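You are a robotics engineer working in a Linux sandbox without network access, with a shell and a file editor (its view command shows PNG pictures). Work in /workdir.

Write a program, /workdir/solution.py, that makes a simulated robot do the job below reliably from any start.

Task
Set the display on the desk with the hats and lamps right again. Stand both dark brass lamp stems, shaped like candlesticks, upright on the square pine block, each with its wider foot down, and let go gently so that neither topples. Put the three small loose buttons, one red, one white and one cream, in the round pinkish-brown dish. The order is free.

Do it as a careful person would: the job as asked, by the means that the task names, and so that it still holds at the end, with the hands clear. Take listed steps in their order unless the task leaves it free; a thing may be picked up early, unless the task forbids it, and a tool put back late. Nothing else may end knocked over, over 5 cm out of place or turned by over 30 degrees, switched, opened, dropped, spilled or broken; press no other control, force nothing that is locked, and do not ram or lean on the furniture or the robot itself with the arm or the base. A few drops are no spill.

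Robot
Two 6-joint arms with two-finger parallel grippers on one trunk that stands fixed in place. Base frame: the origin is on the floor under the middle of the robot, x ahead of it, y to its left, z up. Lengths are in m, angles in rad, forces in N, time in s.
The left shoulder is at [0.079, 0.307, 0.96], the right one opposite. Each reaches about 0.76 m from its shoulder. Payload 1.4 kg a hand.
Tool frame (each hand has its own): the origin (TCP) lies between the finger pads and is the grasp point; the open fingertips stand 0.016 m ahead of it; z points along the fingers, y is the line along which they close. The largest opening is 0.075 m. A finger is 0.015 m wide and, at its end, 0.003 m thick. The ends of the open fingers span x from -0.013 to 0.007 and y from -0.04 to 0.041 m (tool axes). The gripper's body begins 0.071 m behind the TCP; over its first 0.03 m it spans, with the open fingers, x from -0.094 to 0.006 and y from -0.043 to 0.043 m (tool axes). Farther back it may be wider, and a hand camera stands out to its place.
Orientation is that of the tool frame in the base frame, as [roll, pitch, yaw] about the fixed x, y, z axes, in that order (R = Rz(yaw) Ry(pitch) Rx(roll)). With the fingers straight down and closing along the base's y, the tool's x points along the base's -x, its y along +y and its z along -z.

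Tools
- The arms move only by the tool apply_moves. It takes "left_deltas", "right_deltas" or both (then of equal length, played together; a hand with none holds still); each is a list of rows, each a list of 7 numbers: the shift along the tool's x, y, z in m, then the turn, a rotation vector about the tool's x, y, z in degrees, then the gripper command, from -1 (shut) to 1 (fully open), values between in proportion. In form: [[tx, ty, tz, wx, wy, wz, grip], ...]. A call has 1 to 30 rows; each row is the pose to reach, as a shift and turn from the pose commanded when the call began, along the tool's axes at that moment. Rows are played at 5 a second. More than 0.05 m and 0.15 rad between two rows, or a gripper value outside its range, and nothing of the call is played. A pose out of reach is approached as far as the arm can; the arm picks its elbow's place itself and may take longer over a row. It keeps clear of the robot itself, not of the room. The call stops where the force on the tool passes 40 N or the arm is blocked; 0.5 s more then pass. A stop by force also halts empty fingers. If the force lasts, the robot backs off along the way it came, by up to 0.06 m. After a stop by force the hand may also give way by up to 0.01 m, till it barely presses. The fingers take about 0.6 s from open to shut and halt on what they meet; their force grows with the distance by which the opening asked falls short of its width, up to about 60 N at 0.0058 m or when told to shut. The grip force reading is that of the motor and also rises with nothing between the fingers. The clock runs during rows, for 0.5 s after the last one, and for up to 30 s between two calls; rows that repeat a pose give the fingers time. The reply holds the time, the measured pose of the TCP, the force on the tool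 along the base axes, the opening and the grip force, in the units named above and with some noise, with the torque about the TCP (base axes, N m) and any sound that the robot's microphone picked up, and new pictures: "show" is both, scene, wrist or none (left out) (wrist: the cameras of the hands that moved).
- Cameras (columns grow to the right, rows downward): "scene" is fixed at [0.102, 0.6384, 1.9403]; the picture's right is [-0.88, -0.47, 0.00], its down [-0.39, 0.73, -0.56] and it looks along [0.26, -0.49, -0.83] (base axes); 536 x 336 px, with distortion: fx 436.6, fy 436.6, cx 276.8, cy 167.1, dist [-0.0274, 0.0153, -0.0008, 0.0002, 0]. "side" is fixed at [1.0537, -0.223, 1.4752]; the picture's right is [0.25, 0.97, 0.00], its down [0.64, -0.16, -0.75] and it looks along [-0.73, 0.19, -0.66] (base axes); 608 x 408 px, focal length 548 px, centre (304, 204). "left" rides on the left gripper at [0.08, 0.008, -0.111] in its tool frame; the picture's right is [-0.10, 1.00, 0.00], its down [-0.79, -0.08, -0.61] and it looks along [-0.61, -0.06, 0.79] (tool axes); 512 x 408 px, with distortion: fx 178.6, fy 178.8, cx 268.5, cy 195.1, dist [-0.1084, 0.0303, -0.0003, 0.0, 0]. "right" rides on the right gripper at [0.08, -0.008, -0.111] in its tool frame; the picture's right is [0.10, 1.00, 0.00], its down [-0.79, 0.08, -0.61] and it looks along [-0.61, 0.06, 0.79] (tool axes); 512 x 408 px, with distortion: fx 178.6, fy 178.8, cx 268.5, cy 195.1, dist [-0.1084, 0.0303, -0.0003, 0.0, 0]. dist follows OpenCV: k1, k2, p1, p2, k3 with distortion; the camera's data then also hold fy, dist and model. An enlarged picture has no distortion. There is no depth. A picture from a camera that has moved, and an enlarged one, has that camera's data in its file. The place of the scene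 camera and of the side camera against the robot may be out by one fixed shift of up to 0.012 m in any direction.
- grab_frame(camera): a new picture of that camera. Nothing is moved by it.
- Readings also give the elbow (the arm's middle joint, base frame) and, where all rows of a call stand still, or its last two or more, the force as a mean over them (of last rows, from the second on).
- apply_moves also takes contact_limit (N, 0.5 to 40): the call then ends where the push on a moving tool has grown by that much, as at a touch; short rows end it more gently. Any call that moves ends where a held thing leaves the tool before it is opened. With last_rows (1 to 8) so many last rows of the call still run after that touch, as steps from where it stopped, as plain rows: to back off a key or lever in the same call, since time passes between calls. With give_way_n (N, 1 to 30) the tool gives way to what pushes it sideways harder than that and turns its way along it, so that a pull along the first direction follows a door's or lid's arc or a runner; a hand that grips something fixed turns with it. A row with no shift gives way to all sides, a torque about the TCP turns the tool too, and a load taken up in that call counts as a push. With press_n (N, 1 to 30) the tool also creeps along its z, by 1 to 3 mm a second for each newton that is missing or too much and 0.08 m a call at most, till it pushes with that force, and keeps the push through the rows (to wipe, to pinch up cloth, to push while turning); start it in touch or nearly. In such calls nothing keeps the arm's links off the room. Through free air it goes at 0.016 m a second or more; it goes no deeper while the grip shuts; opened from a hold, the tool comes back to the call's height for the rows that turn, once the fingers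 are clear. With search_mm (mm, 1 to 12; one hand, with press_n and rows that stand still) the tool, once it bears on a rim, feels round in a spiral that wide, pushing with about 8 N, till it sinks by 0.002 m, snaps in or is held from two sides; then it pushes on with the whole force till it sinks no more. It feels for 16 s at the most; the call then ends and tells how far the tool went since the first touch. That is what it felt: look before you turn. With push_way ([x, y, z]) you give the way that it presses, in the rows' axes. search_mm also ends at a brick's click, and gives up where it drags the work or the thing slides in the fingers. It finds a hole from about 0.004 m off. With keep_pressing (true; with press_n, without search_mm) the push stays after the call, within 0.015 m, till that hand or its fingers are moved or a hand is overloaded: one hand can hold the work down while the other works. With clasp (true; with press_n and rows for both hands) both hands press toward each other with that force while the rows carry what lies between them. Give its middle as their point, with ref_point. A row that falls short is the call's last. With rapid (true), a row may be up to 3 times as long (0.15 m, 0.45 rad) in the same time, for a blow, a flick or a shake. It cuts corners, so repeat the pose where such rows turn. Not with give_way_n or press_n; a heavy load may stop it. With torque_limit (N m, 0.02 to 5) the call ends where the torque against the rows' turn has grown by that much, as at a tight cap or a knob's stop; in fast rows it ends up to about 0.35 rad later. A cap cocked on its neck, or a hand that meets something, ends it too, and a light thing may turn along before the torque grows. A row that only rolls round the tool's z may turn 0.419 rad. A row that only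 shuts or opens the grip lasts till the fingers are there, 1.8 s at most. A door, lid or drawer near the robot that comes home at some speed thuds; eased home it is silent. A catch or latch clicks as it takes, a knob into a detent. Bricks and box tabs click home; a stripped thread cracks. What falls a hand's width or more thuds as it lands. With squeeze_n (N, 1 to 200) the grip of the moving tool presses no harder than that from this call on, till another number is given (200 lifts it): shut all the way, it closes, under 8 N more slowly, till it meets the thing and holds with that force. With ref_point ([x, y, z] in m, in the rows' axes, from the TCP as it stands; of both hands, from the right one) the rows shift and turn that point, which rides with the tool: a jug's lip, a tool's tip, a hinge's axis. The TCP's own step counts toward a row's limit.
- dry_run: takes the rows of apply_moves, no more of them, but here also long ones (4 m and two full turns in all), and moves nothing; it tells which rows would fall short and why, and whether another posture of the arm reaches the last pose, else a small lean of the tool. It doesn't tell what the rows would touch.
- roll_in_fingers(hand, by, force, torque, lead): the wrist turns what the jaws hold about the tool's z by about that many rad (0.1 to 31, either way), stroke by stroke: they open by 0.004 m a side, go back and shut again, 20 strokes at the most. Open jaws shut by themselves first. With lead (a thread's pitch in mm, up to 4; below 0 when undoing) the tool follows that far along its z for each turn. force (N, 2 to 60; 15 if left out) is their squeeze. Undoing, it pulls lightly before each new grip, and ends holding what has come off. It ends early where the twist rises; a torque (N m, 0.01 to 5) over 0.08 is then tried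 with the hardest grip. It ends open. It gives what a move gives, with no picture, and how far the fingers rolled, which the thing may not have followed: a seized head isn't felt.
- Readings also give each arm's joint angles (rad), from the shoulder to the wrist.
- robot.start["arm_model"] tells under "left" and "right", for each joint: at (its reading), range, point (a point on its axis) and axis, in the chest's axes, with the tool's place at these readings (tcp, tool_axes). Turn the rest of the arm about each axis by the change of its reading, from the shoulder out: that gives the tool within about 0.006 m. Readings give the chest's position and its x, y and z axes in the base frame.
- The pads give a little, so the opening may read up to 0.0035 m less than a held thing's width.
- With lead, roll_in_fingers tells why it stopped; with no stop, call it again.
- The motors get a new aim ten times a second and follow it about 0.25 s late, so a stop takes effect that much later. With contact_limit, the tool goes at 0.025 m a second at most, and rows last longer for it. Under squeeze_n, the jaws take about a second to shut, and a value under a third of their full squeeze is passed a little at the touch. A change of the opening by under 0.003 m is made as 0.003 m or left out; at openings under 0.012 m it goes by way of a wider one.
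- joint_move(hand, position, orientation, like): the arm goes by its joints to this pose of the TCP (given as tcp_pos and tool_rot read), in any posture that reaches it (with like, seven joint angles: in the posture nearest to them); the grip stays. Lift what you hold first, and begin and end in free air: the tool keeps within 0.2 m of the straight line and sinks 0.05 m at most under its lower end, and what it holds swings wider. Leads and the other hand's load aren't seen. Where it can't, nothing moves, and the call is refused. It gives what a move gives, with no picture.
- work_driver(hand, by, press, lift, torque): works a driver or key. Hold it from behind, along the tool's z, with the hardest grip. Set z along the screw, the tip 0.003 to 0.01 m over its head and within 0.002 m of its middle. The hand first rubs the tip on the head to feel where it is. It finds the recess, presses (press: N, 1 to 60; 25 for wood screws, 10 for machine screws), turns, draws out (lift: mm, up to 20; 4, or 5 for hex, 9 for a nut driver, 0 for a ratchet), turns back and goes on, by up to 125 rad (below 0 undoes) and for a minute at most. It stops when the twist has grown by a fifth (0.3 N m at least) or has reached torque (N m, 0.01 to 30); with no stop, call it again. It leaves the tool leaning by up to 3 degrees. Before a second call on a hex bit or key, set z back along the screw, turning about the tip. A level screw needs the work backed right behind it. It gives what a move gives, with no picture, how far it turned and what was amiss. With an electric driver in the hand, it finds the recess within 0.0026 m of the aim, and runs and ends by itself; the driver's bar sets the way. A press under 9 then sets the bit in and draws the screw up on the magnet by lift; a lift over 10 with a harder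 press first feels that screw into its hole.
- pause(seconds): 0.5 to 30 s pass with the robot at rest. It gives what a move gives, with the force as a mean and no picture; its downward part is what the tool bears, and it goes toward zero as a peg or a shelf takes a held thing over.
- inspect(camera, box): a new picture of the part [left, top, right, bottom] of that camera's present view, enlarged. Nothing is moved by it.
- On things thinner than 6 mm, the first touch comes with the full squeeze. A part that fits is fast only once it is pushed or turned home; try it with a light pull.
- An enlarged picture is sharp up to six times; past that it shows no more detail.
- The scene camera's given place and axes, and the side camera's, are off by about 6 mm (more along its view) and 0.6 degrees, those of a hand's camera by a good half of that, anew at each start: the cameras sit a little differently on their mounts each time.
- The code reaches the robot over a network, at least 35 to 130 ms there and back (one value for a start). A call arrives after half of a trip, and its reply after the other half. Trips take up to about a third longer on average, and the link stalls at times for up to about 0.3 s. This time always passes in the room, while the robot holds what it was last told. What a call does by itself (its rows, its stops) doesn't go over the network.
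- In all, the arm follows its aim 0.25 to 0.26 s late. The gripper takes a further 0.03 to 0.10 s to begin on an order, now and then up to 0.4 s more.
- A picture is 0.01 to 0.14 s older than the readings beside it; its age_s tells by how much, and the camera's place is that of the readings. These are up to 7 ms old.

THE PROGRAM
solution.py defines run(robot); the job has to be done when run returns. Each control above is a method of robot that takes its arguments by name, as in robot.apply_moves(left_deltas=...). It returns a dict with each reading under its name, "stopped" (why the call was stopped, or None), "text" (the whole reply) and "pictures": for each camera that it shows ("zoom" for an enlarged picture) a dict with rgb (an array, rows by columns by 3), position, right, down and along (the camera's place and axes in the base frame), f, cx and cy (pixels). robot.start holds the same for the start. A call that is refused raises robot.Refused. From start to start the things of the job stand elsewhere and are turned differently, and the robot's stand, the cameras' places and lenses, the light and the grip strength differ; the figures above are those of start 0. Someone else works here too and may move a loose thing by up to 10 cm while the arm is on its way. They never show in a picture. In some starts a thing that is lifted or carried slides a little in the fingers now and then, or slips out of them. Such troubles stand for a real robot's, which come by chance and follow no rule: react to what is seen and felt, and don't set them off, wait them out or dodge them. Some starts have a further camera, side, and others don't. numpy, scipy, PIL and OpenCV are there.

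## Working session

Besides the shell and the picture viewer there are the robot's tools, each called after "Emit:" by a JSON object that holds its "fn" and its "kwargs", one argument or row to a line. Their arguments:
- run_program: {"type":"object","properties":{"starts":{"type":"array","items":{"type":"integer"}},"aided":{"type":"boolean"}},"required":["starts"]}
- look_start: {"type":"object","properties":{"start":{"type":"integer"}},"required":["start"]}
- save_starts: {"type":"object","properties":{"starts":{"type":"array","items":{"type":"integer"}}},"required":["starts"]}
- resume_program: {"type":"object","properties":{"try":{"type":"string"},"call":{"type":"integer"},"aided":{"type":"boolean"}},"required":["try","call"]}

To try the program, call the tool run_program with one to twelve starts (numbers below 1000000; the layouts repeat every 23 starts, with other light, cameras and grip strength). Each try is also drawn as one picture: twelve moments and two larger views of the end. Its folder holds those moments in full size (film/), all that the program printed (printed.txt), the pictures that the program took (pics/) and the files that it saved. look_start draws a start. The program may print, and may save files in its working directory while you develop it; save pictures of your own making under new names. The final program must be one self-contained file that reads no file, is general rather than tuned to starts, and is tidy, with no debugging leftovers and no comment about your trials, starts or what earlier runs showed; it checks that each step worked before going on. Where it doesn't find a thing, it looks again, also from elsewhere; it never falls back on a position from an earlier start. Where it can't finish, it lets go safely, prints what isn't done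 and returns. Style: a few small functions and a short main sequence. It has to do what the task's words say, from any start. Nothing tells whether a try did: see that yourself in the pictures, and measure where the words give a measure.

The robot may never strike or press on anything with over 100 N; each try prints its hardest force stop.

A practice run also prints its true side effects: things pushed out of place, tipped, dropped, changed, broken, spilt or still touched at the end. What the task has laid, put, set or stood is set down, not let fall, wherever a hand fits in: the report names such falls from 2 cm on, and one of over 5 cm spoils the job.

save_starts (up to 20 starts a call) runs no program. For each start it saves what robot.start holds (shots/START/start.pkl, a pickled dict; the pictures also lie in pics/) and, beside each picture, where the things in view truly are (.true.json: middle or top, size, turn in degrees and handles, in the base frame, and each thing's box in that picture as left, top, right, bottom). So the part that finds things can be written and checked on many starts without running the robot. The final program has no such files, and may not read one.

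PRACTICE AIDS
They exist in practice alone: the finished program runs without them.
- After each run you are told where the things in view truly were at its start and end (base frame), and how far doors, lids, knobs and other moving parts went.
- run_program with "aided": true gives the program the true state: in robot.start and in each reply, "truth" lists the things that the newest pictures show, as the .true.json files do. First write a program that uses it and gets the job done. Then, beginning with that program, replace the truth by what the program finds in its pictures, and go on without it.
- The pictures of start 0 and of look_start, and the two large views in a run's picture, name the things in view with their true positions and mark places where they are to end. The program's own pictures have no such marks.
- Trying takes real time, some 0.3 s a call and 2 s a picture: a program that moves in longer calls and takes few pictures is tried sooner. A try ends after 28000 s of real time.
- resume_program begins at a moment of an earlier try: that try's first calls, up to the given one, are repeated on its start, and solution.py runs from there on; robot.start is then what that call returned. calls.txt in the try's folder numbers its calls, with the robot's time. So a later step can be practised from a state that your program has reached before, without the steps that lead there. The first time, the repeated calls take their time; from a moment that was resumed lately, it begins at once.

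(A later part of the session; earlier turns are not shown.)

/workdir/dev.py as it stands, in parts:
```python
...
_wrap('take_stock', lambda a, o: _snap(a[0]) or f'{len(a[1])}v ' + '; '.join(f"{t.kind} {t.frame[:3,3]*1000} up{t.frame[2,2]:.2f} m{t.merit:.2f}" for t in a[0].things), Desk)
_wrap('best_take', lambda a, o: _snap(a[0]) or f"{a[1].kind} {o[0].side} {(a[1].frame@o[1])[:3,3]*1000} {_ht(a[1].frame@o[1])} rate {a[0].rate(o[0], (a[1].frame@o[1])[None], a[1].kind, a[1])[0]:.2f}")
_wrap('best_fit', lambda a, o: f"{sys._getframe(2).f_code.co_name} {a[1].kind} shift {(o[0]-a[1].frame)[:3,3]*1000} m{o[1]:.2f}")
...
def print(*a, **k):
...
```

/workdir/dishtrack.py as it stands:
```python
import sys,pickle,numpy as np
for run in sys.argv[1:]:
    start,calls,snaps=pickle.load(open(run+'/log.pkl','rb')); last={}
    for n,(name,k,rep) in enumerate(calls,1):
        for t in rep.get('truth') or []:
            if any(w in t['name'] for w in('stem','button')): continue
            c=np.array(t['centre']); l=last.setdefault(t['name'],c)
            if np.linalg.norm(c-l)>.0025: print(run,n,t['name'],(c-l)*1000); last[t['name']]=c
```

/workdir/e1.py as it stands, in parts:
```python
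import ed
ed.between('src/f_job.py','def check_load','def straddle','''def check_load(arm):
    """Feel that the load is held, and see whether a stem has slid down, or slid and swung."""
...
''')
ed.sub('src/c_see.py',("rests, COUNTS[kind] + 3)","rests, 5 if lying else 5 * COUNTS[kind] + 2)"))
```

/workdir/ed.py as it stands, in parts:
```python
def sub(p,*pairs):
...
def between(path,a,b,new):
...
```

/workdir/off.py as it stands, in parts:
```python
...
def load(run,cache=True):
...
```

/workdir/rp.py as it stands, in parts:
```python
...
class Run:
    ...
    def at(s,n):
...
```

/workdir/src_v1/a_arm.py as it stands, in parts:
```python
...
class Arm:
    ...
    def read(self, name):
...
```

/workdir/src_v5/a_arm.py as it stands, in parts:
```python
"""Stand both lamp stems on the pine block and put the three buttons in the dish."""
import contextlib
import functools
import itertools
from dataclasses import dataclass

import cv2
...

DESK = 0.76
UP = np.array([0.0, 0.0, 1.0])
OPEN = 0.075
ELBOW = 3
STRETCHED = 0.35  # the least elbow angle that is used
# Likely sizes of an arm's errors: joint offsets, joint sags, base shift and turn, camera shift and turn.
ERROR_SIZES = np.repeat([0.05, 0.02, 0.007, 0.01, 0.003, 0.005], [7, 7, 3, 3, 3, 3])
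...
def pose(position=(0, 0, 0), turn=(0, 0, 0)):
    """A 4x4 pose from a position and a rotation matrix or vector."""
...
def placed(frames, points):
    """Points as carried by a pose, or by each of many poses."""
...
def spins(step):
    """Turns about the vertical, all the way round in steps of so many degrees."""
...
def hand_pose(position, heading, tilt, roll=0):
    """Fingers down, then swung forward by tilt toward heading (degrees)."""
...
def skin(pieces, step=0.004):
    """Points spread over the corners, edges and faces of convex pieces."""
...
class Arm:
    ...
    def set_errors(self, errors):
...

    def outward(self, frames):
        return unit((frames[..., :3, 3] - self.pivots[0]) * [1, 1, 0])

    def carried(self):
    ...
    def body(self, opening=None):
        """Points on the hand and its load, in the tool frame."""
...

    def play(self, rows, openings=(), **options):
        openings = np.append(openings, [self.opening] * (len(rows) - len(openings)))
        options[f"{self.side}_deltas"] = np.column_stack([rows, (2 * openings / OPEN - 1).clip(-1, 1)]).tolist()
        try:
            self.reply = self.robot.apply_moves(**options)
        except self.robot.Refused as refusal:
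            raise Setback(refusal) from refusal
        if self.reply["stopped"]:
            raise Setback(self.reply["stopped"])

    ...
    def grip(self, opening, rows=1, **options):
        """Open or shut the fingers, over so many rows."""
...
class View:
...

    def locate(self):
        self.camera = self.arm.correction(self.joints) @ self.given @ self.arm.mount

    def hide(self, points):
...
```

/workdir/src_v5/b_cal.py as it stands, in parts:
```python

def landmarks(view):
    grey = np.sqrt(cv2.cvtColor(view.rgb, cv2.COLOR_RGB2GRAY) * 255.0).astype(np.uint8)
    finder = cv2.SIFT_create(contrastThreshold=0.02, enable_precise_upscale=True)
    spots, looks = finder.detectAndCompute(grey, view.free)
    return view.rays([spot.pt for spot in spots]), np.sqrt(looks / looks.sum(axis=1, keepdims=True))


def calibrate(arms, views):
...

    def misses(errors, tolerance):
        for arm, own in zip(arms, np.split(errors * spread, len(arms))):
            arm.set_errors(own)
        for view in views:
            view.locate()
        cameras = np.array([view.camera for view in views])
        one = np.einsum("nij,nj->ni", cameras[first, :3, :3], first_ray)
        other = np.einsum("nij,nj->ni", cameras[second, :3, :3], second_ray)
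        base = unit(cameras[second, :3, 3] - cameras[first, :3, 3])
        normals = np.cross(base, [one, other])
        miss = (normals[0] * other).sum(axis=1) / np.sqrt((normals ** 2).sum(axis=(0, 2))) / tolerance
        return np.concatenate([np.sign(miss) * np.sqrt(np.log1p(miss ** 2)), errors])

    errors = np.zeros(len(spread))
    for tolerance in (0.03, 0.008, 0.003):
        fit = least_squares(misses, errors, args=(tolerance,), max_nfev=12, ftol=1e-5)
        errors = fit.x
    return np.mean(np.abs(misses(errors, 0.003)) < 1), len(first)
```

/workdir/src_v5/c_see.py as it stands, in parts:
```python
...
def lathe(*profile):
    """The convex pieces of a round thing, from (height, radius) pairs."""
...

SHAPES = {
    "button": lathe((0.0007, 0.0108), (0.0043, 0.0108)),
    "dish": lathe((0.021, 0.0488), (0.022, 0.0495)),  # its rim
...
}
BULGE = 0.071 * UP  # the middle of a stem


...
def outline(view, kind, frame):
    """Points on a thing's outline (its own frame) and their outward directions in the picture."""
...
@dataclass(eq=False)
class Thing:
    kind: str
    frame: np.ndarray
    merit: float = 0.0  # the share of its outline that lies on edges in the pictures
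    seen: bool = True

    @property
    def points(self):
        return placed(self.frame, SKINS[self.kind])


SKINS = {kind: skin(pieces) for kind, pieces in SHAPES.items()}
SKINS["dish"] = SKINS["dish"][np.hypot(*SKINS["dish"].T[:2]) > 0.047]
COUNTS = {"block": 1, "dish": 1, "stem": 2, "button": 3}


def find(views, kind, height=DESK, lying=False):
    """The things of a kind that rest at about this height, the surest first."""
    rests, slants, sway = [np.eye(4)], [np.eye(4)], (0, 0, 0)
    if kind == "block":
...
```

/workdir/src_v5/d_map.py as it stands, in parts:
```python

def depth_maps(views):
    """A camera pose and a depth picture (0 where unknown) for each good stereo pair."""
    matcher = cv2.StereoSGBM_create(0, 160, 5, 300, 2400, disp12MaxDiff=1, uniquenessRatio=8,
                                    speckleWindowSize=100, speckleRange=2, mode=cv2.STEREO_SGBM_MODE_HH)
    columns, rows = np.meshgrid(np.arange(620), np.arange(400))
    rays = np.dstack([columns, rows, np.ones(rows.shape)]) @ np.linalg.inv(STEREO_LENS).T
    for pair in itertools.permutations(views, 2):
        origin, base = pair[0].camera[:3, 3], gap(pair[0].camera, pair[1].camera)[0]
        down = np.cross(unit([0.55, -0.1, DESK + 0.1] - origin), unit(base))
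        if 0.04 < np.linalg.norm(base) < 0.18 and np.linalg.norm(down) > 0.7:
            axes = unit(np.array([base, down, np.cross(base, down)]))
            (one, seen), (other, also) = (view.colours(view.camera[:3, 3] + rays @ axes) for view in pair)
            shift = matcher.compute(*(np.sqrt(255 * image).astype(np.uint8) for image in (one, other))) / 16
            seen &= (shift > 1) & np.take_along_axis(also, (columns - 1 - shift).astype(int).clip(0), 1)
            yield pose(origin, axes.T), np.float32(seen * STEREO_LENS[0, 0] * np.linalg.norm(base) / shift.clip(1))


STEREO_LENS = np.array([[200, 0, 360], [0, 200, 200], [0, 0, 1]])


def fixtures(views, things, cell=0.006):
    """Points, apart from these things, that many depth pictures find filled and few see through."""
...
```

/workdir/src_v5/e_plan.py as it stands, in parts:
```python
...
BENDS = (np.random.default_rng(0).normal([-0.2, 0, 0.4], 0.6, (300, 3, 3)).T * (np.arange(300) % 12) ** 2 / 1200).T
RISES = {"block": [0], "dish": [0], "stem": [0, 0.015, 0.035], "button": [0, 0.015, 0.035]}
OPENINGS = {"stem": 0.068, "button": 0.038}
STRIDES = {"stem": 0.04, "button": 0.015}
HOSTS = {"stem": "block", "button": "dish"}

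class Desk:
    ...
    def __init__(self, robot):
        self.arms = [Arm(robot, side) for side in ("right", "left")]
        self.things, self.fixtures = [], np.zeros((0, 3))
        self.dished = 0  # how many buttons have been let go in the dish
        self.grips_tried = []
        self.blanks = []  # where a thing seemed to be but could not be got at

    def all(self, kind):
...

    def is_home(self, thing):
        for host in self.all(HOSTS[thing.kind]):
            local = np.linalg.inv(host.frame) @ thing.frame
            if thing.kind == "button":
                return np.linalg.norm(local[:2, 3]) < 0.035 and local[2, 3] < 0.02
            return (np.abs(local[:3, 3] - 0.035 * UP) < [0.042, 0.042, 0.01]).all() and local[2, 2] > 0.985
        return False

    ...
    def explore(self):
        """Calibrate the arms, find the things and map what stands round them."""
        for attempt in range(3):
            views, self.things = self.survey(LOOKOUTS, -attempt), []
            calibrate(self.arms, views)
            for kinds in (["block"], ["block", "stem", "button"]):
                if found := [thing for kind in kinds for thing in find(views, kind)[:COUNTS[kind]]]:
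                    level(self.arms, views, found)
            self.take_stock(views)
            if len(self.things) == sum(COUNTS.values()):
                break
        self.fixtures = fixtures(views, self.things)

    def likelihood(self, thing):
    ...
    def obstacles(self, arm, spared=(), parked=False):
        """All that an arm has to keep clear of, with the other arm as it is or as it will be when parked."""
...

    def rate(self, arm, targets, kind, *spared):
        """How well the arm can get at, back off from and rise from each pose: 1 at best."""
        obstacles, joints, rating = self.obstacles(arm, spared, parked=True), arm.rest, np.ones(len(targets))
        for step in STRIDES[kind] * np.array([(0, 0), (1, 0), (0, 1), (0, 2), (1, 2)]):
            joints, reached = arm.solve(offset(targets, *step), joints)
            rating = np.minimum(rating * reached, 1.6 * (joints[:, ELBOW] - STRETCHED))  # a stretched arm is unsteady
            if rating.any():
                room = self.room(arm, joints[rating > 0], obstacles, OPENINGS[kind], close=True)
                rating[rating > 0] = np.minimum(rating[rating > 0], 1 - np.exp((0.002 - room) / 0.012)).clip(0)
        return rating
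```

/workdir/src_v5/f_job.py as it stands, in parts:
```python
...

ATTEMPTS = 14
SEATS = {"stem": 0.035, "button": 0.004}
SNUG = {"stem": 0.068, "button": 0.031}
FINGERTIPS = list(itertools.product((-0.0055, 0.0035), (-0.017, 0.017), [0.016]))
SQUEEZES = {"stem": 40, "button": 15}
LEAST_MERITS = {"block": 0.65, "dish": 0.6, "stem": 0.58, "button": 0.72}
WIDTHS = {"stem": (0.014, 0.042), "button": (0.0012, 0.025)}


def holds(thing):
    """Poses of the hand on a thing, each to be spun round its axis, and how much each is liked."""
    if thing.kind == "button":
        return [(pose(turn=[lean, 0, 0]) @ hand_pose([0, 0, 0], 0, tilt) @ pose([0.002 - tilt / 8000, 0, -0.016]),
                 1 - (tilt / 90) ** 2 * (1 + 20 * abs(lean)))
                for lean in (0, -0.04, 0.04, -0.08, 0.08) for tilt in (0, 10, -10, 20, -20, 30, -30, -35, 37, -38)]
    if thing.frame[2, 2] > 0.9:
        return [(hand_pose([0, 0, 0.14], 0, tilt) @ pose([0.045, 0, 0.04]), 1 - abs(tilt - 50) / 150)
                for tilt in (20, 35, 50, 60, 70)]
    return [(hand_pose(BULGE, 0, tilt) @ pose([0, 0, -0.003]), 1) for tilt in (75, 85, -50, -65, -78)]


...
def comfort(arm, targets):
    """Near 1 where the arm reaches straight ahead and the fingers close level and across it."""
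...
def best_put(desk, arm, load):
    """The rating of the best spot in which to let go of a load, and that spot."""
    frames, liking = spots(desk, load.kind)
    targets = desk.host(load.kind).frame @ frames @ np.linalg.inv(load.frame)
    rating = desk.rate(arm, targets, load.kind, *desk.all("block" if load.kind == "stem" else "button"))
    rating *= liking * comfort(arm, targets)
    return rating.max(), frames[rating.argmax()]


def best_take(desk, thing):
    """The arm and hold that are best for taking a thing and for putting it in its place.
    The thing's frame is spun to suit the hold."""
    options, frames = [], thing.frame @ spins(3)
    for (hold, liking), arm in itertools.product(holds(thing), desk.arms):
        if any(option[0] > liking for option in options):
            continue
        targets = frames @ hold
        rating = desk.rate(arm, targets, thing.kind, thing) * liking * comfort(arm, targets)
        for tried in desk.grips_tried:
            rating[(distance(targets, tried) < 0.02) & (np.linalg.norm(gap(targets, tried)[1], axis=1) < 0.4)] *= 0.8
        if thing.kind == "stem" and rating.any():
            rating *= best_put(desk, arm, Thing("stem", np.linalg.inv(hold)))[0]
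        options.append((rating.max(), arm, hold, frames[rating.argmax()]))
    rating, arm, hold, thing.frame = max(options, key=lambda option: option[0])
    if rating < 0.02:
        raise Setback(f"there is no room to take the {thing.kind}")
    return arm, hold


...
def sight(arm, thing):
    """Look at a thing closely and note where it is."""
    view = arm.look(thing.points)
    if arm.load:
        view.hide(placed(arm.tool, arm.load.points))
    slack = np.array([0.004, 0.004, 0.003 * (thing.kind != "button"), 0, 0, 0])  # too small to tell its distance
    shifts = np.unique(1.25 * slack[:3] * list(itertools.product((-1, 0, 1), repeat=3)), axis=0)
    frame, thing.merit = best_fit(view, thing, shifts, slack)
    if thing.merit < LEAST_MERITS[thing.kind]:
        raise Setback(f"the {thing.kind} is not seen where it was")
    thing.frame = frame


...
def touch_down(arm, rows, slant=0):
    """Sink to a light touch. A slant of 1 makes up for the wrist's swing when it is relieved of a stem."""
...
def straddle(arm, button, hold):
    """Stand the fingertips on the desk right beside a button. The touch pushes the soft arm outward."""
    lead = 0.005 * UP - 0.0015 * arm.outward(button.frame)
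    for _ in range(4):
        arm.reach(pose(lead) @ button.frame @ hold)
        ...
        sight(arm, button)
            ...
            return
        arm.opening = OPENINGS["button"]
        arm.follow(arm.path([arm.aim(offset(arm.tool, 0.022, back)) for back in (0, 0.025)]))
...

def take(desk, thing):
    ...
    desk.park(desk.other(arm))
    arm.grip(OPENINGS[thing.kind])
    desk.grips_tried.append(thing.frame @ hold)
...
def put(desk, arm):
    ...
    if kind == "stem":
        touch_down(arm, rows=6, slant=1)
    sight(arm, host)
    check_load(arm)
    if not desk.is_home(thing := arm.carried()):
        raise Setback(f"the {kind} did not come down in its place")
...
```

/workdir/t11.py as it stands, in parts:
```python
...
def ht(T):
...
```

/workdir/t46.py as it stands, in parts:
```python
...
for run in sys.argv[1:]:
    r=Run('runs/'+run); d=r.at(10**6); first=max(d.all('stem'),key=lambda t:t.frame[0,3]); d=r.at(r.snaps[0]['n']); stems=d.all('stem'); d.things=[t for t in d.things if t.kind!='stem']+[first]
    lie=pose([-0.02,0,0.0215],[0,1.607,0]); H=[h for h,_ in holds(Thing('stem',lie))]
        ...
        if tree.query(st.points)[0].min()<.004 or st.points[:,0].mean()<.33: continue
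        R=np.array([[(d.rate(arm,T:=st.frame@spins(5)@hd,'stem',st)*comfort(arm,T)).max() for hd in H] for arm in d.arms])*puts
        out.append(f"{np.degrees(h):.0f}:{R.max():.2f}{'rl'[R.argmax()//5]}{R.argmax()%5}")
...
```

```bash
cd /workdir && export OMP_NUM_THREADS=1; python - <<'EOF'
from ed import *
open('src/d_map.py','a').write('''

def wire_shade(solid):
    """Points on the shade of the leftmost lamp, whose wires are too thin to show in a depth picture."""
    tall = solid[solid[:, 2] > DESK + 0.125]
    lamp = tall[tall[:, 1] > tall[:, 1].max() - 0.12]
    return skin(lathe((0.24, 0.082), (0.36, 0.06)), 0.008) + [*lamp[:, :2].mean(axis=0), DESK]
''')
sub('src/e_plan.py',
('''        self.fixtures = fixtures(views, self.things)
''','''        solid = fixtures(views, self.things)
        self.fixtures = np.vstack([solid, wire_shade(solid)])
'''),
('''    def rate(self, arm, targets, kind, *spared):''','''    def rate(self, arm, targets, thing, spared):'''),
('''STRIDES[kind] * np.array([(0, 0), (1, 0)''','''STRIDES[thing.kind] * np.array([(0, 0), (1, 0)'''),
('''obstacles, OPENINGS[kind], close=True)''','''obstacles, thing.opening, close=True)'''),
('''OPENINGS = {"stem": 0.068, "button": 0.038}
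''',''))
sub('src/c_see.py',
('''        return placed(self.frame, SKINS[self.kind])
''','''        return placed(self.frame, SKINS[self.kind])

    @property
    def toppled(self):
        return self.kind == "stem" and self.frame[2, 2] < 0.9

    @property
    def opening(self):
        """How wide the fingers open to go round it."""
        return 0.038 if self.kind == "button" else 0.048 if self.toppled else 0.068
'''))
sub('src/f_job.py',
('''    if thing.frame[2, 2] > 0.9:
        return [(hand_pose([0, 0, 0.14], 0, tilt) @ pose([0.045, 0, 0.04]), 1 - abs(tilt - 50) / 150)
                for tilt in (20, 35, 50, 60, 70)]
    return [(hand_pose(BULGE, 0, tilt) @ pose([0, 0, -0.003]), 1) for tilt in (75, 85, -50, -65, -78)]
''','''    if thing.toppled:
        return [(hand_pose(BULGE, 0, tilt) @ pose([0, 0, -0.006]), 1) for tilt in (75, 85, -50, -65, -78)]
    return [(hand_pose([0, 0, 0.14], 0, tilt) @ pose([0.045, 0, 0.04]), 1 - abs(tilt - 50) / 150)
            for tilt in (20, 35, 50, 60, 70)]
'''),
('''    rating = desk.rate(arm, targets, load.kind, *desk.all("block" if load.kind == "stem" else "button"))
''','''    spared = desk.all("block" if load.kind == "stem" else "button")
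    rating = desk.rate(arm, targets, Thing(load.kind, frames[0]), spared)
'''),
('''        rating = desk.rate(arm, targets, thing.kind, thing) * liking * comfort(arm, targets)
''','''        rating = desk.rate(arm, targets, thing, [thing]) * liking * comfort(arm, targets)
        if thing.toppled:
            rating *= placed(targets, arm.body(thing.opening))[..., 2].min(axis=1) > DESK - 0.003
'''),
('''arm.opening = OPENINGS["button"]''','''arm.opening = button.opening'''),
('''arm.grip(OPENINGS[thing.kind])''','''arm.grip(thing.opening)'''),
('''    """Look at a thing closely and note where it is."""''','''    """Look at a thing closely and note where it is, unless the hand hides it."""'''),
('''    slack = np.array([0.004, 0.004, 0.003 * (thing''','''    if len(outline(view, thing.kind, thing.frame)[0]) < 25:
        return
    slack = np.array([0.004, 0.004, 0.003 * (thing'''),
('''        touch_down(arm, rows=6, slant=1)
    sight(arm, host)
''','''        touch_down(arm, rows=6, slant=1)
    else:
        sight(arm, host)
'''))
sub('dev.py',("a[1].kind, a[1])[0]","a[1], [a[1]])[0]"))
sub('t46.py',("(d.rate(arm,T:=st.frame@spins(5)@hd,'stem',st)*comfort(arm,T))","(d.rate(arm,T:=st.frame@spins(5)@hd,st,[st])*comfort(arm,T)*(placed(T,arm.body(st.opening))[...,2].min(1)>DESK-.003))"),
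("; stems=d.all('stem');","; d.fixtures=np.vstack([d.fixtures,wire_shade(d.fixtures)]); stems=d.all('stem');"))
EOF
python t46.py 016_start58 016_start48 > o1.txt 2>&1 & python t46.py 016_start52 016_start67 > o2.txt 2>&1; wait; cat o1.txt o2.txt; cat t59.py
```

```text
016_start58 113:0.40r0 129:0.72l2 -28:0.00r0 61:0.20l4 42:0.12l1 54:0.24l1 140:0.70l3 44:0.00r0 120:0.39r0 136:0.73l2 109:0.70l2 155:0.63l3 79:0.33l0 93:0.22l3
016_start48 -34:0.19r1 -154:0.69r3 133:0.75r0 121:0.69r0 -121:0.41r4 -109:0.27r4 -136:0.68r3 -64:0.29r4 -114:0.32r4 -177:0.69r3 -156:0.69r3 -135:0.67r3 -115:0.38r4 128:0.72r0
016_start52 113:0.59r1 129:0.63l3 -28:0.00r0 61:0.39l1 44:0.22l1 120:0.60r1 136:0.17l2 -59:0.38r4 -147:0.71r3 109:0.61l2 79:0.53l0 93:0.22r4 116:0.64l3 131:0.27l3
016_start67 137:0.66l3 -129:0.41r3 98:0.54l2 28:0.00r0 -154:0.42r3 133:0.72r0 111:0.68l2 121:0.73r0 -50:0.53r1 96:0.57l0 -9:0.00r0 -27:0.00r0 156:0.35l3 32:0.00r0
# new sight on logged sights
from rp import *
import re,glob,solution
solution.LEAST_MERITS={k:0 for k in LEAST_MERITS}
res={}
for run in sum((sorted(glob.glob(a)) for a in sys.argv[1:]),[]):
    r=Run(run); L=open(run+'/log.txt').read().split('\n')
    for i,l in enumerate(L):
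        m=re.match(r'\s+best_fit sight (\w+) .* m([\d.]+)',l); k=re.match(r'(\d+) ',L[i-1])
        if m and k and m[1]!='button' and r.calls[int(k[1])-1][0]=='inspect':
            n=int(k[1]); v=r.view(n); arm=v.arm; arm.look=lambda p,v=v:v
            if 'release' in L[i-2]:
                j=max(j for j in range(i) if 'release/grip' in L[j]); r.at(int(L[j].split()[0])-1); t=arm.carried(); t.frame=pose([*t.frame[:2,3],r.desk.host('stem').frame[2,3]+.035]); r.at(n); key='placed'
            else: t=min(r.desk.all(m[1]),key=lambda t:distance(t.frame,arm.tool)); key=m[1]
            if m[1]=='stem': arm.load=None
            f=t.frame; sight(arm,t); res.setdefault(key,[]).append((round(float(t.merit),2),float(m[2]),run[5:].replace('start',''),n,np.round((t.frame-f)[:3,3]*1000).astype(int).tolist()))
for k,v in res.items():
    v.sort(); print(k,len(v),'median',v[len(v)//2][0],v[:5],'\n   most z',sorted(v,key=lambda x:-abs(x[4][2]))[:3])
```

```bash
cd /workdir && export OMP_NUM_THREADS=1; cat > t71.py <<'EOF'
"""left stem's take with and without the wire shade; least outline counts in sights"""
from rp import *
import re
for run in sys.argv[1:]:
    r=Run(run); out=[]
    for shade in (0,1):
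        d=r.at(r.snaps[0]['n']); d.grips_tried=[]
        if shade: d.fixtures=np.vstack([d.fixtures,wire_shade(d.fixtures)])
        st=max(d.all('stem'),key=lambda t:t.frame[1,3])
        try:
            arm,h=best_take(d,st); T=st.frame@h; out.append(f"{arm.side[0]} {ht(T)} {d.rate(arm,T[None],st,[st])[0]:.2f}")
        except Setback as e: out.append('NONE')
    L=open(run+'/log.txt').read().split('\n')
    print(run[5:],int(run.split('start')[1])%23,np.round(st.frame[:2,3],2),*out,flush=True)
EOF
python t71.py runs/013_* runs/015_start10[0-3] > o1.txt 2>&1 & python t71.py runs/014_* runs/016_start4[689] runs/016_start5[289] > o2.txt 2>&1; wait; cat o1.txt o2.txt
```

```text
013_start1 1 [0.49 0.13] l (-20, 50) 0.98 l (-20, 50) 0.98
013_start13 13 [0.61 0.21] l (-9, 50) 0.98 l (6, 50) 0.98
013_start17 17 [0.51 0.12] l (-23, 50) 0.98 l (-23, 50) 0.98
013_start19 19 [0.67 0.2 ] l (-9, 50) 0.98 l (3, 50) 0.98
013_start20 20 [0.58 0.13] l (-17, 50) 0.98 l (-17, 50) 0.98
013_start21 21 [0.59 0.16] l (-15, 50) 0.98 l (6, 50) 0.98
013_start22 22 [0.56 0.18] l (-12, 50) 0.98 l (-12, 50) 0.98
013_start4 4 [0.61 0.14] l (-15, 50) 0.98 l (18, 50) 0.97
013_start5 5 [0.61 0.1 ] l (-20, 50) 0.98 l (-20, 50) 0.98
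013_start7 7 [0.51 0.07] r (41, 50) 0.97 r (41, 50) 0.97
015_start100 8 [0.53 0.07] l (-36, 50) 0.98 l (-36, 50) 0.98
015_start101 9 [0.63 0.15] l (-15, 50) 0.98 l (-9, 50) 0.98
015_start102 10 [0.63 0.19] l (-12, 50) 0.98 l (18, 50) 0.97
015_start103 11 [0.66 0.  ] l (-48, 60) 0.73 l (-45, 60) 0.68
014_start28 5 [0.61 0.1 ] l (-20, 50) 0.98 l (-20, 50) 0.98
014_start33 10 [0.63 0.18] l (-13, 50) 0.98 l (17, 50) 0.97
014_start34 11 [0.66 0.  ] l (-50, 60) 0.67 l (-47, 60) 0.63
014_start37 14 [0.64 0.19] l (-39, 50) 0.98 l (-39, 50) 0.98
014_start38 15 [0.55 0.01] r (33, 50) 0.97 r (33, 50) 0.97
014_start39 16 [0.62 0.1 ] l (-20, 50) 0.98 l (16, 50) 0.97
014_start40 17 [0.51 0.12] l (-23, 50) 0.98 l (-23, 50) 0.98
014_start41 18 [0.61 0.1 ] l (-20, 50) 0.98 l (-8, 50) 0.97
014_start42 19 [0.67 0.2 ] l (-9, 50) 0.98 l (6, 50) 0.97
014_start45 22 [0.56 0.18] l (-12, 50) 0.98 l (-12, 50) 0.98
016_start46 0 [0.59 0.15] l (-15, 50) 0.98 l (-15, 50) 0.98
016_start48 2 [0.54 0.13] l (-18, 50) 0.98 l (-18, 50) 0.98
016_start49 3 [0.57 0.16] l (-15, 50) 0.98 l (-15, 50) 0.98
016_start52 6 [0.53 0.07] l (-24, 50) 0.98 l (-24, 50) 0.98
016_start58 12 [0.58 0.15] l (-15, 50) 0.98 l (9, 50) 0.97
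016_start59 13 [0.62 0.2 ] l (-9, 50) 0.98 l (-3, 50) 0.98
```

```bash
cd /workdir && export OMP_NUM_THREADS=1; python - <<'EOF'
from ed import *
sub('src/a_arm.py',
('''"""Stand both lamp stems on the pine block and put the three buttons in the dish."""''',
'''"""Stand both lamp stems on the pine block and put the three buttons in the dish.

The hand cameras survey the desk. Their pictures calibrate the soft arms, place the things by their
outlines and map all else as obstacles. Each thing is then taken and set down with a look or a feel
after every step, and the desk is surveyed again until everything is in its place.
"""'''),
('''DESK = 0.76
UP = np.array([0.0, 0.0, 1.0])
OPEN = 0.075
ELBOW = 3
''','''UP = np.array([0.0, 0.0, 1.0])
DESK = 0.76  # the height of its top
OPEN = 0.075  # the fingers' widest opening
ELBOW = 3  # its place among the joint angles
'''),
('''    def play(self, rows, openings=(), **options):
''','''    def play(self, rows, openings=(), **options):
        """Play rows of shifts and turns, the first of them with these openings. Any stop is a setback."""
'''),
('''    def outward(self, frames):
''','''    def outward(self, frames):
        """The level direction from the shoulder to each pose."""
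'''),
('''    def locate(self):
''','''    def locate(self):
        """Place the camera by the arm's present calibration."""
'''))
sub('src/b_cal.py',
('''def landmarks(view):
''','''def landmarks(view):
    """The rays to a picture's distinct spots, in the camera's axes, and what each spot looks like."""
'''),
('''    def misses(errors, tolerance):
        for arm, own in zip(arms, np.split(errors * spread, len(arms))):
            arm.set_errors(own)
        for view in views:
            view.locate()
''','''    def adopt(errors):
        for arm, own in zip(arms, np.split(errors * spread, len(arms))):
            arm.set_errors(own)
        for view in views:
            view.locate()

    def misses(errors, tolerance):
        adopt(errors)
'''),
('''        fit = least_squares(misses, errors, args=(tolerance,), max_nfev=12, ftol=1e-5)
        errors = fit.x
    return np.mean(np.abs(misses(errors, 0.003)) < 1), len(first)
''','''        errors = least_squares(misses, errors, args=(tolerance,), max_nfev=12, ftol=1e-5).x
    adopt(errors)
'''))
sub('src/c_see.py',
('''SKINS = {kind: skin(pieces) for kind, pieces in SHAPES.items()}
SKINS["dish"] = SKINS["dish"][np.hypot(*SKINS["dish"].T[:2]) > 0.047]
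COUNTS = {"block": 1, "dish": 1, "stem": 2, "button": 3}


''',''),
('''BULGE = 0.071 * UP  # the middle of a stem
''','''SKINS = {kind: skin(pieces) for kind, pieces in SHAPES.items()}
SKINS["dish"] = SKINS["dish"][np.hypot(*SKINS["dish"].T[:2]) > 0.047]  # it is open at the top
BULGE = 0.071 * UP  # the middle of a stem
'''),
('''SHAPES = {
''','''COUNTS = {"block": 1, "dish": 1, "stem": 2, "button": 3}
SHAPES = {
'''),
('''class Thing:
''','''class Thing:
    """A thing of the job. Its frame has the origin in the middle of its underside."""

'''))
sub('src/d_map.py',
('''STEREO_LENS = np.array([[200, 0, 360], [0, 200, 200], [0, 0, 1]])


''',''),
('''def depth_maps(views):''','''# ---------------------------------------------------------------- mapping obstacles

STEREO_LENS = np.array([[200, 0, 360], [0, 200, 200], [0, 0, 1]])  # of the rectified pictures


def depth_maps(views):'''))
sub('src/e_plan.py',
('''RISES = {"block": [0], "dish": [0], "stem": [0, 0.015, 0.035], "button": [0, 0.015, 0.035]}
STRIDES = {"stem": 0.04, "button": 0.015}
HOSTS = {"stem": "block", "button": "dish"}
''','''# Heights above the desk at which each kind of thing is sought.
RISES = {"block": [0], "dish": [0], "stem": [0, 0.015, 0.035], "button": [0, 0.015, 0.035]}
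STRIDES = {"stem": 0.04, "button": 0.015}  # how high the hand hovers before it takes or puts a thing
HOSTS = {"stem": "block", "button": "dish"}  # where each thing belongs
'''),
('''        self.grips_tried = []
''','''        self.grips_tried = []  # so that a second attempt prefers another grip
'''),
('''    def is_home(self, thing):
''','''    def is_home(self, thing):
        """Whether a button is in the dish, or a stem stands upright with its whole foot on the block."""
'''))
between('src/f_job.py','ATTEMPTS = 14','def holds','''ATTEMPTS = 14
SEATS = {"stem": 0.035, "button": 0.004}  # the height of the block's top and of the dish's floor
SQUEEZES = {"stem": 40, "button": 15}
WIDTHS = {"stem": (0.014, 0.042), "button": (0.0012, 0.025)}  # the openings at which a thing is held
LOOSE = {"stem": 0.068, "button": 0.031}  # the opening at which the fingers are just clear of it
LEAST_MERITS = {"block": 0.65, "dish": 0.6, "stem": 0.58, "button": 0.72}  # to count as seen in a close look
FINGERTIPS = list(itertools.product((-0.0055, 0.0035), (-0.017, 0.017), [0.016]))  # their corners round a button


''')
s=open('src/f_job.py').read().replace('SNUG','LOOSE'); open('src/f_job.py','w').write(s)
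EOF
sh build.sh final; awk 'length>120{print FILENAME": "FNR": "length}' solution.py; python -m pyflakes solution.py 2>&1 | head; python -m pycodestyle --max-line-length=120 solution.py 2>&1 | head; wc -l solution.py; sh build.sh drop.py
```

```text
python3.13: No module named pyflakes
python3.13: No module named pycodestyle
1010 solution.py
```

Emit:
{"fn": "run_program", "kwargs": {
  "starts": [48,52,58,67,34,42],
  "aided": true
}}

```text
start 48: the program ran to its end; ended at 646 s after 232 calls; force stops 0; side effects: none; picture: runs/017_start48/film.png
truly, at the start (base frame, m): tarnished brass stem middle [0.539, 0.149, 0.832], turned 56.0 degrees; pine lamp plinth middle [0.456, 0.067, 0.777], turned -135.0 degrees; tarnished brass stem middle [0.439, -0.175, 0.832], turned -27.0 degrees; red button middle [0.525, -0.199, 0.762], turned 9.0 degrees; pin dish middle [0.505, -0.097, 0.772], turned 52.0 degrees; white button middle [0.488, -0.247, 0.762], turned -70.0 degrees; cream button middle [0.537, -0.282, 0.762], turned -11.0 degrees; needle book middle [0.368, -0.056, 0.767], turned -125.0 degrees; sketch pad middle [0.347, -0.573, 0.959], turned -127.0 degrees; candle bulb middle [0.653, -0.003, 1.107], turned -135.0 degrees; black felt cloche middle [0.679, -0.226, 0.835], turned -135.0 degrees; tapered stone lamp middle [0.653, -0.003, 0.912], turned -135.0 degrees
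truly, at the end (base frame, m): tarnished brass stem middle [0.494, 0.068, 0.867], turned -18.0 degrees; pine lamp plinth middle [0.456, 0.067, 0.777], turned -135.0 degrees; tarnished brass stem middle [0.42, 0.071, 0.867], turned 35.0 degrees; red button middle [0.514, -0.099, 0.766], turned 26.0 degrees; pin dish middle [0.505, -0.097, 0.772], turned 52.0 degrees; white button middle [0.498, -0.087, 0.769], turned 117.0 degrees; cream button middle [0.498, -0.111, 0.769], turned -61.0 degrees; needle book middle [0.368, -0.056, 0.767], turned -125.0 degrees; sketch pad middle [0.347, -0.573, 0.959], turned -127.0 degrees; candle bulb middle [0.653, -0.003, 1.107], turned -135.0 degrees; black felt cloche middle [0.679, -0.226, 0.835], turned -135.0 degrees; tapered stone lamp middle [0.653, -0.003, 0.912], turned -135.0 degrees
truly, parts that move: desk drawer three slides from 0 (shut) to 287 (open) mm: 0 at the start, 0 to 0 on the way, 0 at the end; desk drawer two slides from 0 (shut) to 287 (open) mm: 0 at the start, 0 to 0 on the way, 0 at the end
Looking again: DEV DROP

start 52: the program ran to its end; ended at 1375 s after 529 calls; force stops 0; side effects: dull stem1 tipped; dull stem1 was dropped, not set down; picture: runs/017_start52/film.png
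truly, at the start (base frame, m): tarnished brass stem middle [0.528, 0.087, 0.832], turned 45.0 degrees; pine lamp plinth middle [0.456, -0.003, 0.777], turned -135.0 degrees; tarnished brass stem middle [0.422, -0.204, 0.832], turned 133.0 degrees; red button middle [0.537, -0.355, 0.762], turned 105.0 degrees; pin dish middle [0.49, -0.132, 0.772], turned -135.0 degrees; white button middle [0.541, -0.231, 0.762], turned -124.0 degrees; cream button middle [0.436, -0.274, 0.762], turned -114.0 degrees; needle book middle [0.368, -0.127, 0.767], turned -125.0 degrees; candle bulb middle [0.653, -0.073, 1.107], turned -135.0 degrees; black felt cloche middle [0.679, -0.297, 0.835], turned -135.0 degrees; tapered stone lamp middle [0.653, -0.073, 0.912], turned -135.0 degrees; sketch pad middle [0.347, -0.643, 0.959], turned -127.0 degrees
truly, at the end (base frame, m): tarnished brass stem middle [0.303, 0.232, 0.025], turned -41.0 degrees; pine lamp plinth middle [0.456, -0.003, 0.777], turned -135.0 degrees; tarnished brass stem middle [0.498, -0.003, 0.867], turned 146.0 degrees; red button middle [0.488, -0.14, 0.769], turned 21.0 degrees; pin dish middle [0.49, -0.132, 0.772], turned -135.0 degrees; white button middle [0.504, -0.133, 0.766], turned -90.0 degrees; cream button middle [0.487, -0.115, 0.766], turned -139.0 degrees; needle book middle [0.368, -0.127, 0.767], turned -125.0 degrees; candle bulb middle [0.653, -0.073, 1.107], turned -135.0 degrees; black felt cloche middle [0.679, -0.297, 0.835], turned -135.0 degrees; tapered stone lamp middle [0.653, -0.073, 0.912], turned -135.0 degrees; sketch pad middle [0.347, -0.643, 0.959], turned -127.0 degrees
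truly, parts that move: desk drawer three slides from 0 (shut) to 287 (open) mm: 0 at the start, 0 to 0 on the way, 0 at the end
Looking again: DEV DROP
Looking again: the button is not seen where it was
Looking again: there is no room to take the stem
Looking again: there is no room to take the stem
Not done: only 1 of 2 stems are in place at the block

start 58: the program ran to its end; ended at 593 s after 238 calls; force stops 0; side effects: none; picture: runs/017_start58/film.png
truly, at the start (base frame, m): tarnished brass stem middle [0.581, 0.146, 0.832], turned -80.0 degrees; pine lamp plinth middle [0.421, 0.032, 0.777], turned -135.0 degrees; tarnished brass stem middle [0.395, -0.173, 0.832], turned 4.0 degrees; red button middle [0.427, -0.249, 0.762], turned -126.0 degrees; pin dish middle [0.455, -0.097, 0.772], turned -135.0 degrees; white button middle [0.456, -0.285, 0.762], turned 180.0 degrees; cream button middle [0.54, -0.167, 0.762], turned 166.0 degrees; needle book middle [0.332, -0.092, 0.767], turned -125.0 degrees; sketch pad middle [0.311, -0.608, 0.959], turned -127.0 degrees; black felt cloche middle [0.643, -0.262, 0.835], turned -135.0 degrees; candle bulb middle [0.618, -0.038, 1.107], turned -135.0 degrees; tapered stone lamp middle [0.618, -0.038, 0.912], turned -135.0 degrees; yellow cloth roll middle [0.668, -0.477, 1.125], turned -135.0 degrees; bare shade frame middle [0.705, 0.238, 1.061], turned -135.0 degrees
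truly, at the end (base frame, m): tarnished brass stem middle [0.454, 0.031, 0.867], turned -159.0 degrees; pine lamp plinth middle [0.421, 0.032, 0.777], turned -135.0 degrees; tarnished brass stem middle [0.386, 0.037, 0.867], turned 9.0 degrees; red button middle [0.448, -0.084, 0.766], turned -113.0 degrees; pin dish middle [0.454, -0.097, 0.772], turned -135.0 degrees; white button middle [0.445, -0.104, 0.769], turned 117.0 degrees; cream button middle [0.466, -0.096, 0.766], turned 150.0 degrees; needle book middle [0.332, -0.092, 0.767], turned -125.0 degrees; sketch pad middle [0.311, -0.608, 0.959], turned -127.0 degrees; black felt cloche middle [0.643, -0.262, 0.835], turned -135.0 degrees; candle bulb middle [0.618, -0.038, 1.107], turned -135.0 degrees; tapered stone lamp middle [0.618, -0.038, 0.912], turned -135.0 degrees; yellow cloth roll middle [0.668, -0.477, 1.125], turned -135.0 degrees; bare shade frame middle [0.701, 0.238, 1.061], turned -117.0 degrees
truly, parts that move: desk drawer three slides from 0 (shut) to 287 (open) mm: 0 at the start, 0 to 0 on the way, 0 at the end
Looking again: DEV DROP

start 67: the program ran to its end; ended at 1460 s after 573 calls; force stops 0; side effects: dull stem2 tipped; dull stem2 on the floor; picture: runs/017_start67/film.png
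truly, at the start (base frame, m): tarnished brass stem middle [0.595, 0.151, 0.832], turned 92.0 degrees; pine lamp plinth middle [0.514, 0.056, 0.777], turned 54.0 degrees; tarnished brass stem middle [0.417, -0.245, 0.832], turned -127.0 degrees; red button middle [0.545, -0.239, 0.762], turned 170.0 degrees; pin dish middle [0.49, -0.132, 0.772], turned -135.0 degrees; white button middle [0.58, -0.212, 0.762], turned -153.0 degrees; cream button middle [0.472, -0.272, 0.762], turned 17.0 degrees; needle book middle [0.368, -0.127, 0.767], turned -125.0 degrees; sketch pad middle [0.347, -0.643, 0.959], turned -127.0 degrees; black felt cloche middle [0.679, -0.297, 0.835], turned -135.0 degrees; candle bulb middle [0.653, -0.073, 1.107], turned -135.0 degrees; tapered stone lamp middle [0.653, -0.073, 0.912], turned -135.0 degrees
truly, at the end (base frame, m): tarnished brass stem middle [0.557, 0.059, 0.867], turned 17.0 degrees; pine lamp plinth middle [0.514, 0.056, 0.777], turned 54.0 degrees; tarnished brass stem middle [0.027, -0.623, 0.017], turned -34.0 degrees; red button middle [0.482, -0.144, 0.766], turned -169.0 degrees; pin dish middle [0.489, -0.133, 0.772], turned -136.0 degrees; white button middle [0.482, -0.117, 0.766], turned -96.0 degrees; cream button middle [0.501, -0.134, 0.766], turned 76.0 degrees; needle book middle [0.368, -0.127, 0.767], turned -125.0 degrees; sketch pad middle [0.347, -0.643, 0.959], turned -127.0 degrees; black felt cloche middle [0.679, -0.297, 0.835], turned -135.0 degrees; candle bulb middle [0.653, -0.073, 1.107], turned -135.0 degrees; tapered stone lamp middle [0.653, -0.073, 0.912], turned -135.0 degrees
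truly, parts that move: desk drawer three slides from 0 (shut) to 287 (open) mm: 0 at the start, 0 to 0 on the way, 0 at the end; desk drawer two slides from 0 (shut) to 287 (open) mm: 0 at the start, 0 to 0 on the way, 0 at the end
Looking again: DEV DROP
Looking again: there is no room to take the stem
Looking again: there is no room to take the stem
Looking again: the button is not seen where it was
Looking again: stopped in row 7 (right hand): the held thing left the tool; the commanded pose is now the measured one
Not done: only 1 of 2 stems are in place at the block

start 34: the program ran to its end; ended at 1467 s after 566 calls; force stops 0; side effects: dull stem2 tipped; picture: runs/017_start34/film.png
truly, at the start (base frame, m): tarnished brass stem middle [0.67, -0.013, 0.832], turned -47.0 degrees; pine lamp plinth middle [0.456, -0.074, 0.777], turned -135.0 degrees; tarnished brass stem middle [0.426, -0.325, 0.832], turned 145.0 degrees; red button middle [0.564, -0.276, 0.762], turned 49.0 degrees; pin dish middle [0.49, -0.203, 0.772], turned -135.0 degrees; white button middle [0.523, -0.425, 0.762], turned 103.0 degrees; cream button middle [0.541, -0.317, 0.762], turned -63.0 degrees; needle book middle [0.368, -0.198, 0.767], turned -125.0 degrees; candle bulb middle [0.653, -0.144, 1.107], turned -135.0 degrees; tapered stone lamp middle [0.653, -0.144, 0.912], turned -135.0 degrees; black felt cloche middle [0.679, -0.368, 0.835], turned -135.0 degrees
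truly, at the end (base frame, m): tarnished brass stem middle [0.498, -0.079, 0.867], turned -42.0 degrees; pine lamp plinth middle [0.456, -0.074, 0.777], turned -135.0 degrees; tarnished brass stem middle [0.454, -0.035, 0.867], turned 63.0 degrees; red button middle [0.481, -0.215, 0.766], turned 42.0 degrees; pin dish middle [0.49, -0.203, 0.772], turned -135.0 degrees; white button middle [0.506, -0.201, 0.766], turned -10.0 degrees; cream button middle [0.487, -0.192, 0.769], turned -22.0 degrees; needle book middle [0.368, -0.198, 0.767], turned -125.0 degrees; candle bulb middle [0.653, -0.144, 1.107], turned -135.0 degrees; tapered stone lamp middle [0.653, -0.144, 0.912], turned -135.0 degrees; black felt cloche middle [0.679, -0.368, 0.835], turned -135.0 degrees
truly, parts that move: desk drawer three slides from 0 (shut) to 287 (open) mm: 0 at the start, 0 to 0 on the way, 0 at the end
Looking again: DEV DROP
Looking again: the stem is not seen where it was
Looking again: the button is not seen where it was
Looking again: there is no room to take the stem
Looking again: the button is not seen where it was
Looking again: there is no room to take the stem
Looking again: there is no room to take the stem
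Not done: only 1 of 2 stems are in place at the block

start 42: the program ran to its end; ended at 1286 s after 501 calls; force stops 0; side effects: dull stem1 tipped; dull stem1 on the floor; dull stem1 was dropped, not set down; tarnished brass stem was let fall 81 cm into its place; picture: runs/017_start42/film.png
truly, at the start (base frame, m): tarnished brass stem middle [0.679, 0.211, 0.832], turned -154.0 degrees; pine lamp plinth middle [0.527, 0.067, 0.777], turned -135.0 degrees; tarnished brass stem middle [0.489, -0.132, 0.832], turned -131.0 degrees; red button middle [0.642, -0.095, 0.762], turned 65.0 degrees; pin dish middle [0.561, -0.062, 0.772], turned -135.0 degrees; white button middle [0.545, -0.163, 0.762], turned -34.0 degrees; cream button middle [0.568, -0.262, 0.762], turned 33.0 degrees; needle book middle [0.438, -0.057, 0.767], turned -125.0 degrees; sketch pad middle [0.417, -0.573, 0.959], turned -127.0 degrees
truly, at the end (base frame, m): tarnished brass stem middle [0.259, 0.01, 0.017], turned -177.0 degrees; pine lamp plinth middle [0.527, 0.067, 0.777], turned -135.0 degrees; tarnished brass stem middle [0.563, 0.07, 0.867], turned -118.0 degrees; red button middle [0.577, -0.059, 0.766], turned 97.0 degrees; pin dish middle [0.561, -0.062, 0.772], turned -135.0 degrees; white button middle [0.555, -0.069, 0.766], turned 14.0 degrees; cream button middle [0.557, -0.048, 0.766], turned -44.0 degrees; needle book middle [0.438, -0.057, 0.767], turned -125.0 degrees; candle bulb middle [0.724, -0.003, 1.107], turned -135.0 degrees; tapered stone lamp middle [0.724, -0.003, 0.912], turned -135.0 degrees
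truly, parts that move: desk drawer three slides from 0 (shut) to 287 (open) mm: 0 at the start, 0 to 0 on the way, 0 at the end
Looking again: DEV DROP
Looking again: the button is not seen where it was
Looking again: stopped in row 2 (right hand): the held thing left the tool; the commanded pose is now the measured one
Looking again: there is no room to take the button
Looking again: there is no room to take the button
Not done: only 1 of 2 stems are in place at the block and 2 of 3 buttons are in place at the dish
```

```bash
cd /workdir && export OMP_NUM_THREADS=1; python dishtrack.py runs/017_* | cut -c1-120 | head -20; for s in 34 52 42; do echo == $s; grep -E "PRINT|take_stock|best_take" runs/017_start$s/log.txt | sed 's/up1.00 //g; s/  */ /g; s/block[^;]*; dish[^;]*;//' | cut -c1-250 | head -13; done
```

```text
runs/017_start58 102 square white lamp [ 6. -6.  1.]
runs/017_start58 102 bare shade frame [-8. -6. 11.]
runs/017_start58 103 square white lamp [-3.  4.  0.]
runs/017_start58 103 bare shade frame [-11.   5.  -1.]
runs/017_start58 106 square white lamp [-3.  1. -1.]
runs/017_start58 106 bare shade frame [-4.  1. -1.]
runs/017_start58 107 bare shade frame [4. 1. 0.]
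runs/017_start58 109 bare shade frame [24.  0. -8.]
runs/017_start58 111 bare shade frame [6. 3. 2.]
runs/017_start58 113 bare shade frame [-15.  -4.  -3.]
== 34
 take_stock 28v  stem [660.7 4.2 759.7] m0.83; stem [ 423.9 -316.3 761.2] m0.64; button [ 540.5 -305.4 761.1] m0.88; button [ 525.3 -413.5 760.8] m0.83; button [ 564.4 -263.6 757.6] m0.61 (201s)
 best_take stem left [668.8 -4.8 840.7] h-48 t60.0 l0.0 rate 0.61 (4s)
 best_take stem right [ 425.5 -316.9 841. ] h-18 t50.0 l0.0 rate 0.98 (5s)
PRINT Looking again: DEV DROP
 take_stock 16v  stem [489.1 -67.9 794.4] m0.74; stem [ 413.3 -171.2 793.3] up-0.17 m0.57; button [ 539.9 -304.4 761.4] m0.93; button [ 524.8 -412.5 761.4] m0.92; button [ 568.2 -266.1 755.8] m0.74 (31s)
 best_take stem right [ 367.1 -228.2 786.2] h51 t34.8 l0.0 rate 0.98 (3s)
PRINT Looking again: the stem is not seen where it was
 take_stock 16v  stem [488. -67.9 795.4] m0.74; stem [ 319.3 -276.3 792.7] up0.03 m0.46; button [ 539. -304.2 762.5] m0.89; button [ 524.8 -415.1 761.3] m0.79; button [ 569.6 -267.7 754.1] m0.66 (80s)
 best_take stem right [ 366.2 -222.6 800.5] h49 t-3.5 l0.3 rate 0.96 (10s)
 best_take button right [ 564.2 -264.1 768.9] h-33 t30.0 l0.0 rate 0.88 (33s)
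PRINT Looking again: the button is not seen where it was
 take_stock 16v  stem [489.5 -68. 795.8] m0.66; stem [443.7 -19.5 795.9] m0.40; button [ 542. -305.9 760.1] m0.91; button [ 526.3 -414.2 760.4] m0.88; button [ 585.8 -208.1 760.4] m0.78 (86s)
 best_take button right [ 525.3 -411.3 777.2] h108 t-30.0 l0.0 rate 0.65 (26s)
== 52
 take_stock 27v  stem [534.6 69.8 759.7] m0.78; stem [ 417.3 -218.8 760.3] m0.72; button [ 536.4 -248.8 760.8] m0.90; button [ 529.4 -373.2 758.2] m0.81; button [ 429. -289.2 760.3] m0.80 (197s)
 best_take stem left [536.2 69. 839.5] h-27 t50.0 l0.0 rate 0.98 (17s)
PRINT Looking again: DEV DROP
 take_stock 16v  stem [ 417.4 -219. 760. ] m0.80; button [ 537. -249.5 759.8] m1.00; button [ 529. -372.9 758.1] m0.87; button [ 428.7 -289. 761.4] m0.86 (29s)
 best_take stem right [ 419.1 -218.7 839.8] h12 t50.0 l0.0 rate 0.98 (4s)
 best_take button right [ 532.3 -248. 775. ] h-18 t20.0 l0.0 rate 0.93 (14s)
 best_take button right [ 428.3 -289.2 777.7] h30 t-10.0 l0.0 rate 0.94 (21s)
 best_take button right [ 528.1 -370. 774.8] h108 t-30.0 l0.0 rate 0.80 (25s)
PRINT Looking again: the button is not seen where it was
 take_stock 16v  stem [500.1 -20.1 795.1] m0.85; button [ 500. -150.5 766.1] m0.86; button [ 485.6 -131.2 765.2] m0.74; button [ 491.5 -325.2 758.7] m0.70 (73s)
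 best_take button right [ 490.8 -324.2 775.3] h123 t-20.0 l0.0 rate 0.80 (85s)
 take_stock 16v  stem [501.4 -19.9 794.1] m0.86; button [ 484.3 -156.5 767.3] m0.88; button [ 503.9 -150.8 762.4] m0.85; button [ 486.6 -132.4 764.3] m0.85 (46s)
 take_stock 16v  stem [501.2 -20. 794.2] m0.87; button [ 486.3 -132.1 763.9] m0.84; button [ 503.4 -150.4 762.9] m0.81; button [ 484.9 -156.4 765.9] m0.73 (111s)
== 42
 take_stock 27v  stem [664.8 197.2 758.3] m0.67; stem [ 467.9 -143.4 760.1] m0.61; button [ 545.8 -274. 755.6] m0.81; button [ 521.6 -175.9 759.6] m0.70; button [ 620.7 -104.7 763.5] m0.68 (207s)
 best_take stem right [ 469.5 -142.7 839.9] h21 t50.0 l0.0 rate 0.98 (11s)
 best_take stem left [666.5 197.4 838.1] h6 t50.0 l0.0 rate 0.98 (3s)
PRINT Looking again: DEV DROP
 take_stock 14v  stem [546. 55.9 792.9] m0.40; button [ 540.2 -268.4 765.6] m0.87; button [ 617. -102.6 767.1] m0.72; button [ 524.2 -175.9 757.2] m0.57 (29s)
 best_take button right [ 609.8 -100.3 781.5] h-18 t37.0 l0.0 rate 0.85 (12s)
PRINT Looking again: the button is not seen where it was
 take_stock 15v  stem [547.2 56.7 795.1] m0.75; button [ 541.3 -272.2 762.3] m0.83; button [ 522.6 -174.4 759.9] m0.68; button [ 620.8 -106.3 763.4] m0.58 (81s)
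 best_take button right [ 614.4 -107. 778.2] h6 t30.0 l0.0 rate 0.73 (21s)
PRINT Looking again: stopped in row 2 (right hand): the held thing left the tool; the commanded pose is now the measured one
 take_stock 14v  stem [548. 58.8 794.9] m0.64; button [ 540.5 -271. 763.5] m0.80; button [ 523.9 -175.3 757.8] m0.66; button [559.5 -71. 759.5] m0.57 (104s)
 best_take button right [ 540.9 -269.2 780.1] h126 t-20.1 l4.6 rate 0.64 (44s)
 best_take button right [ 520.4 -175. 773.4] h-6 t10.0 l0.0 rate 0.97 (11s)
```

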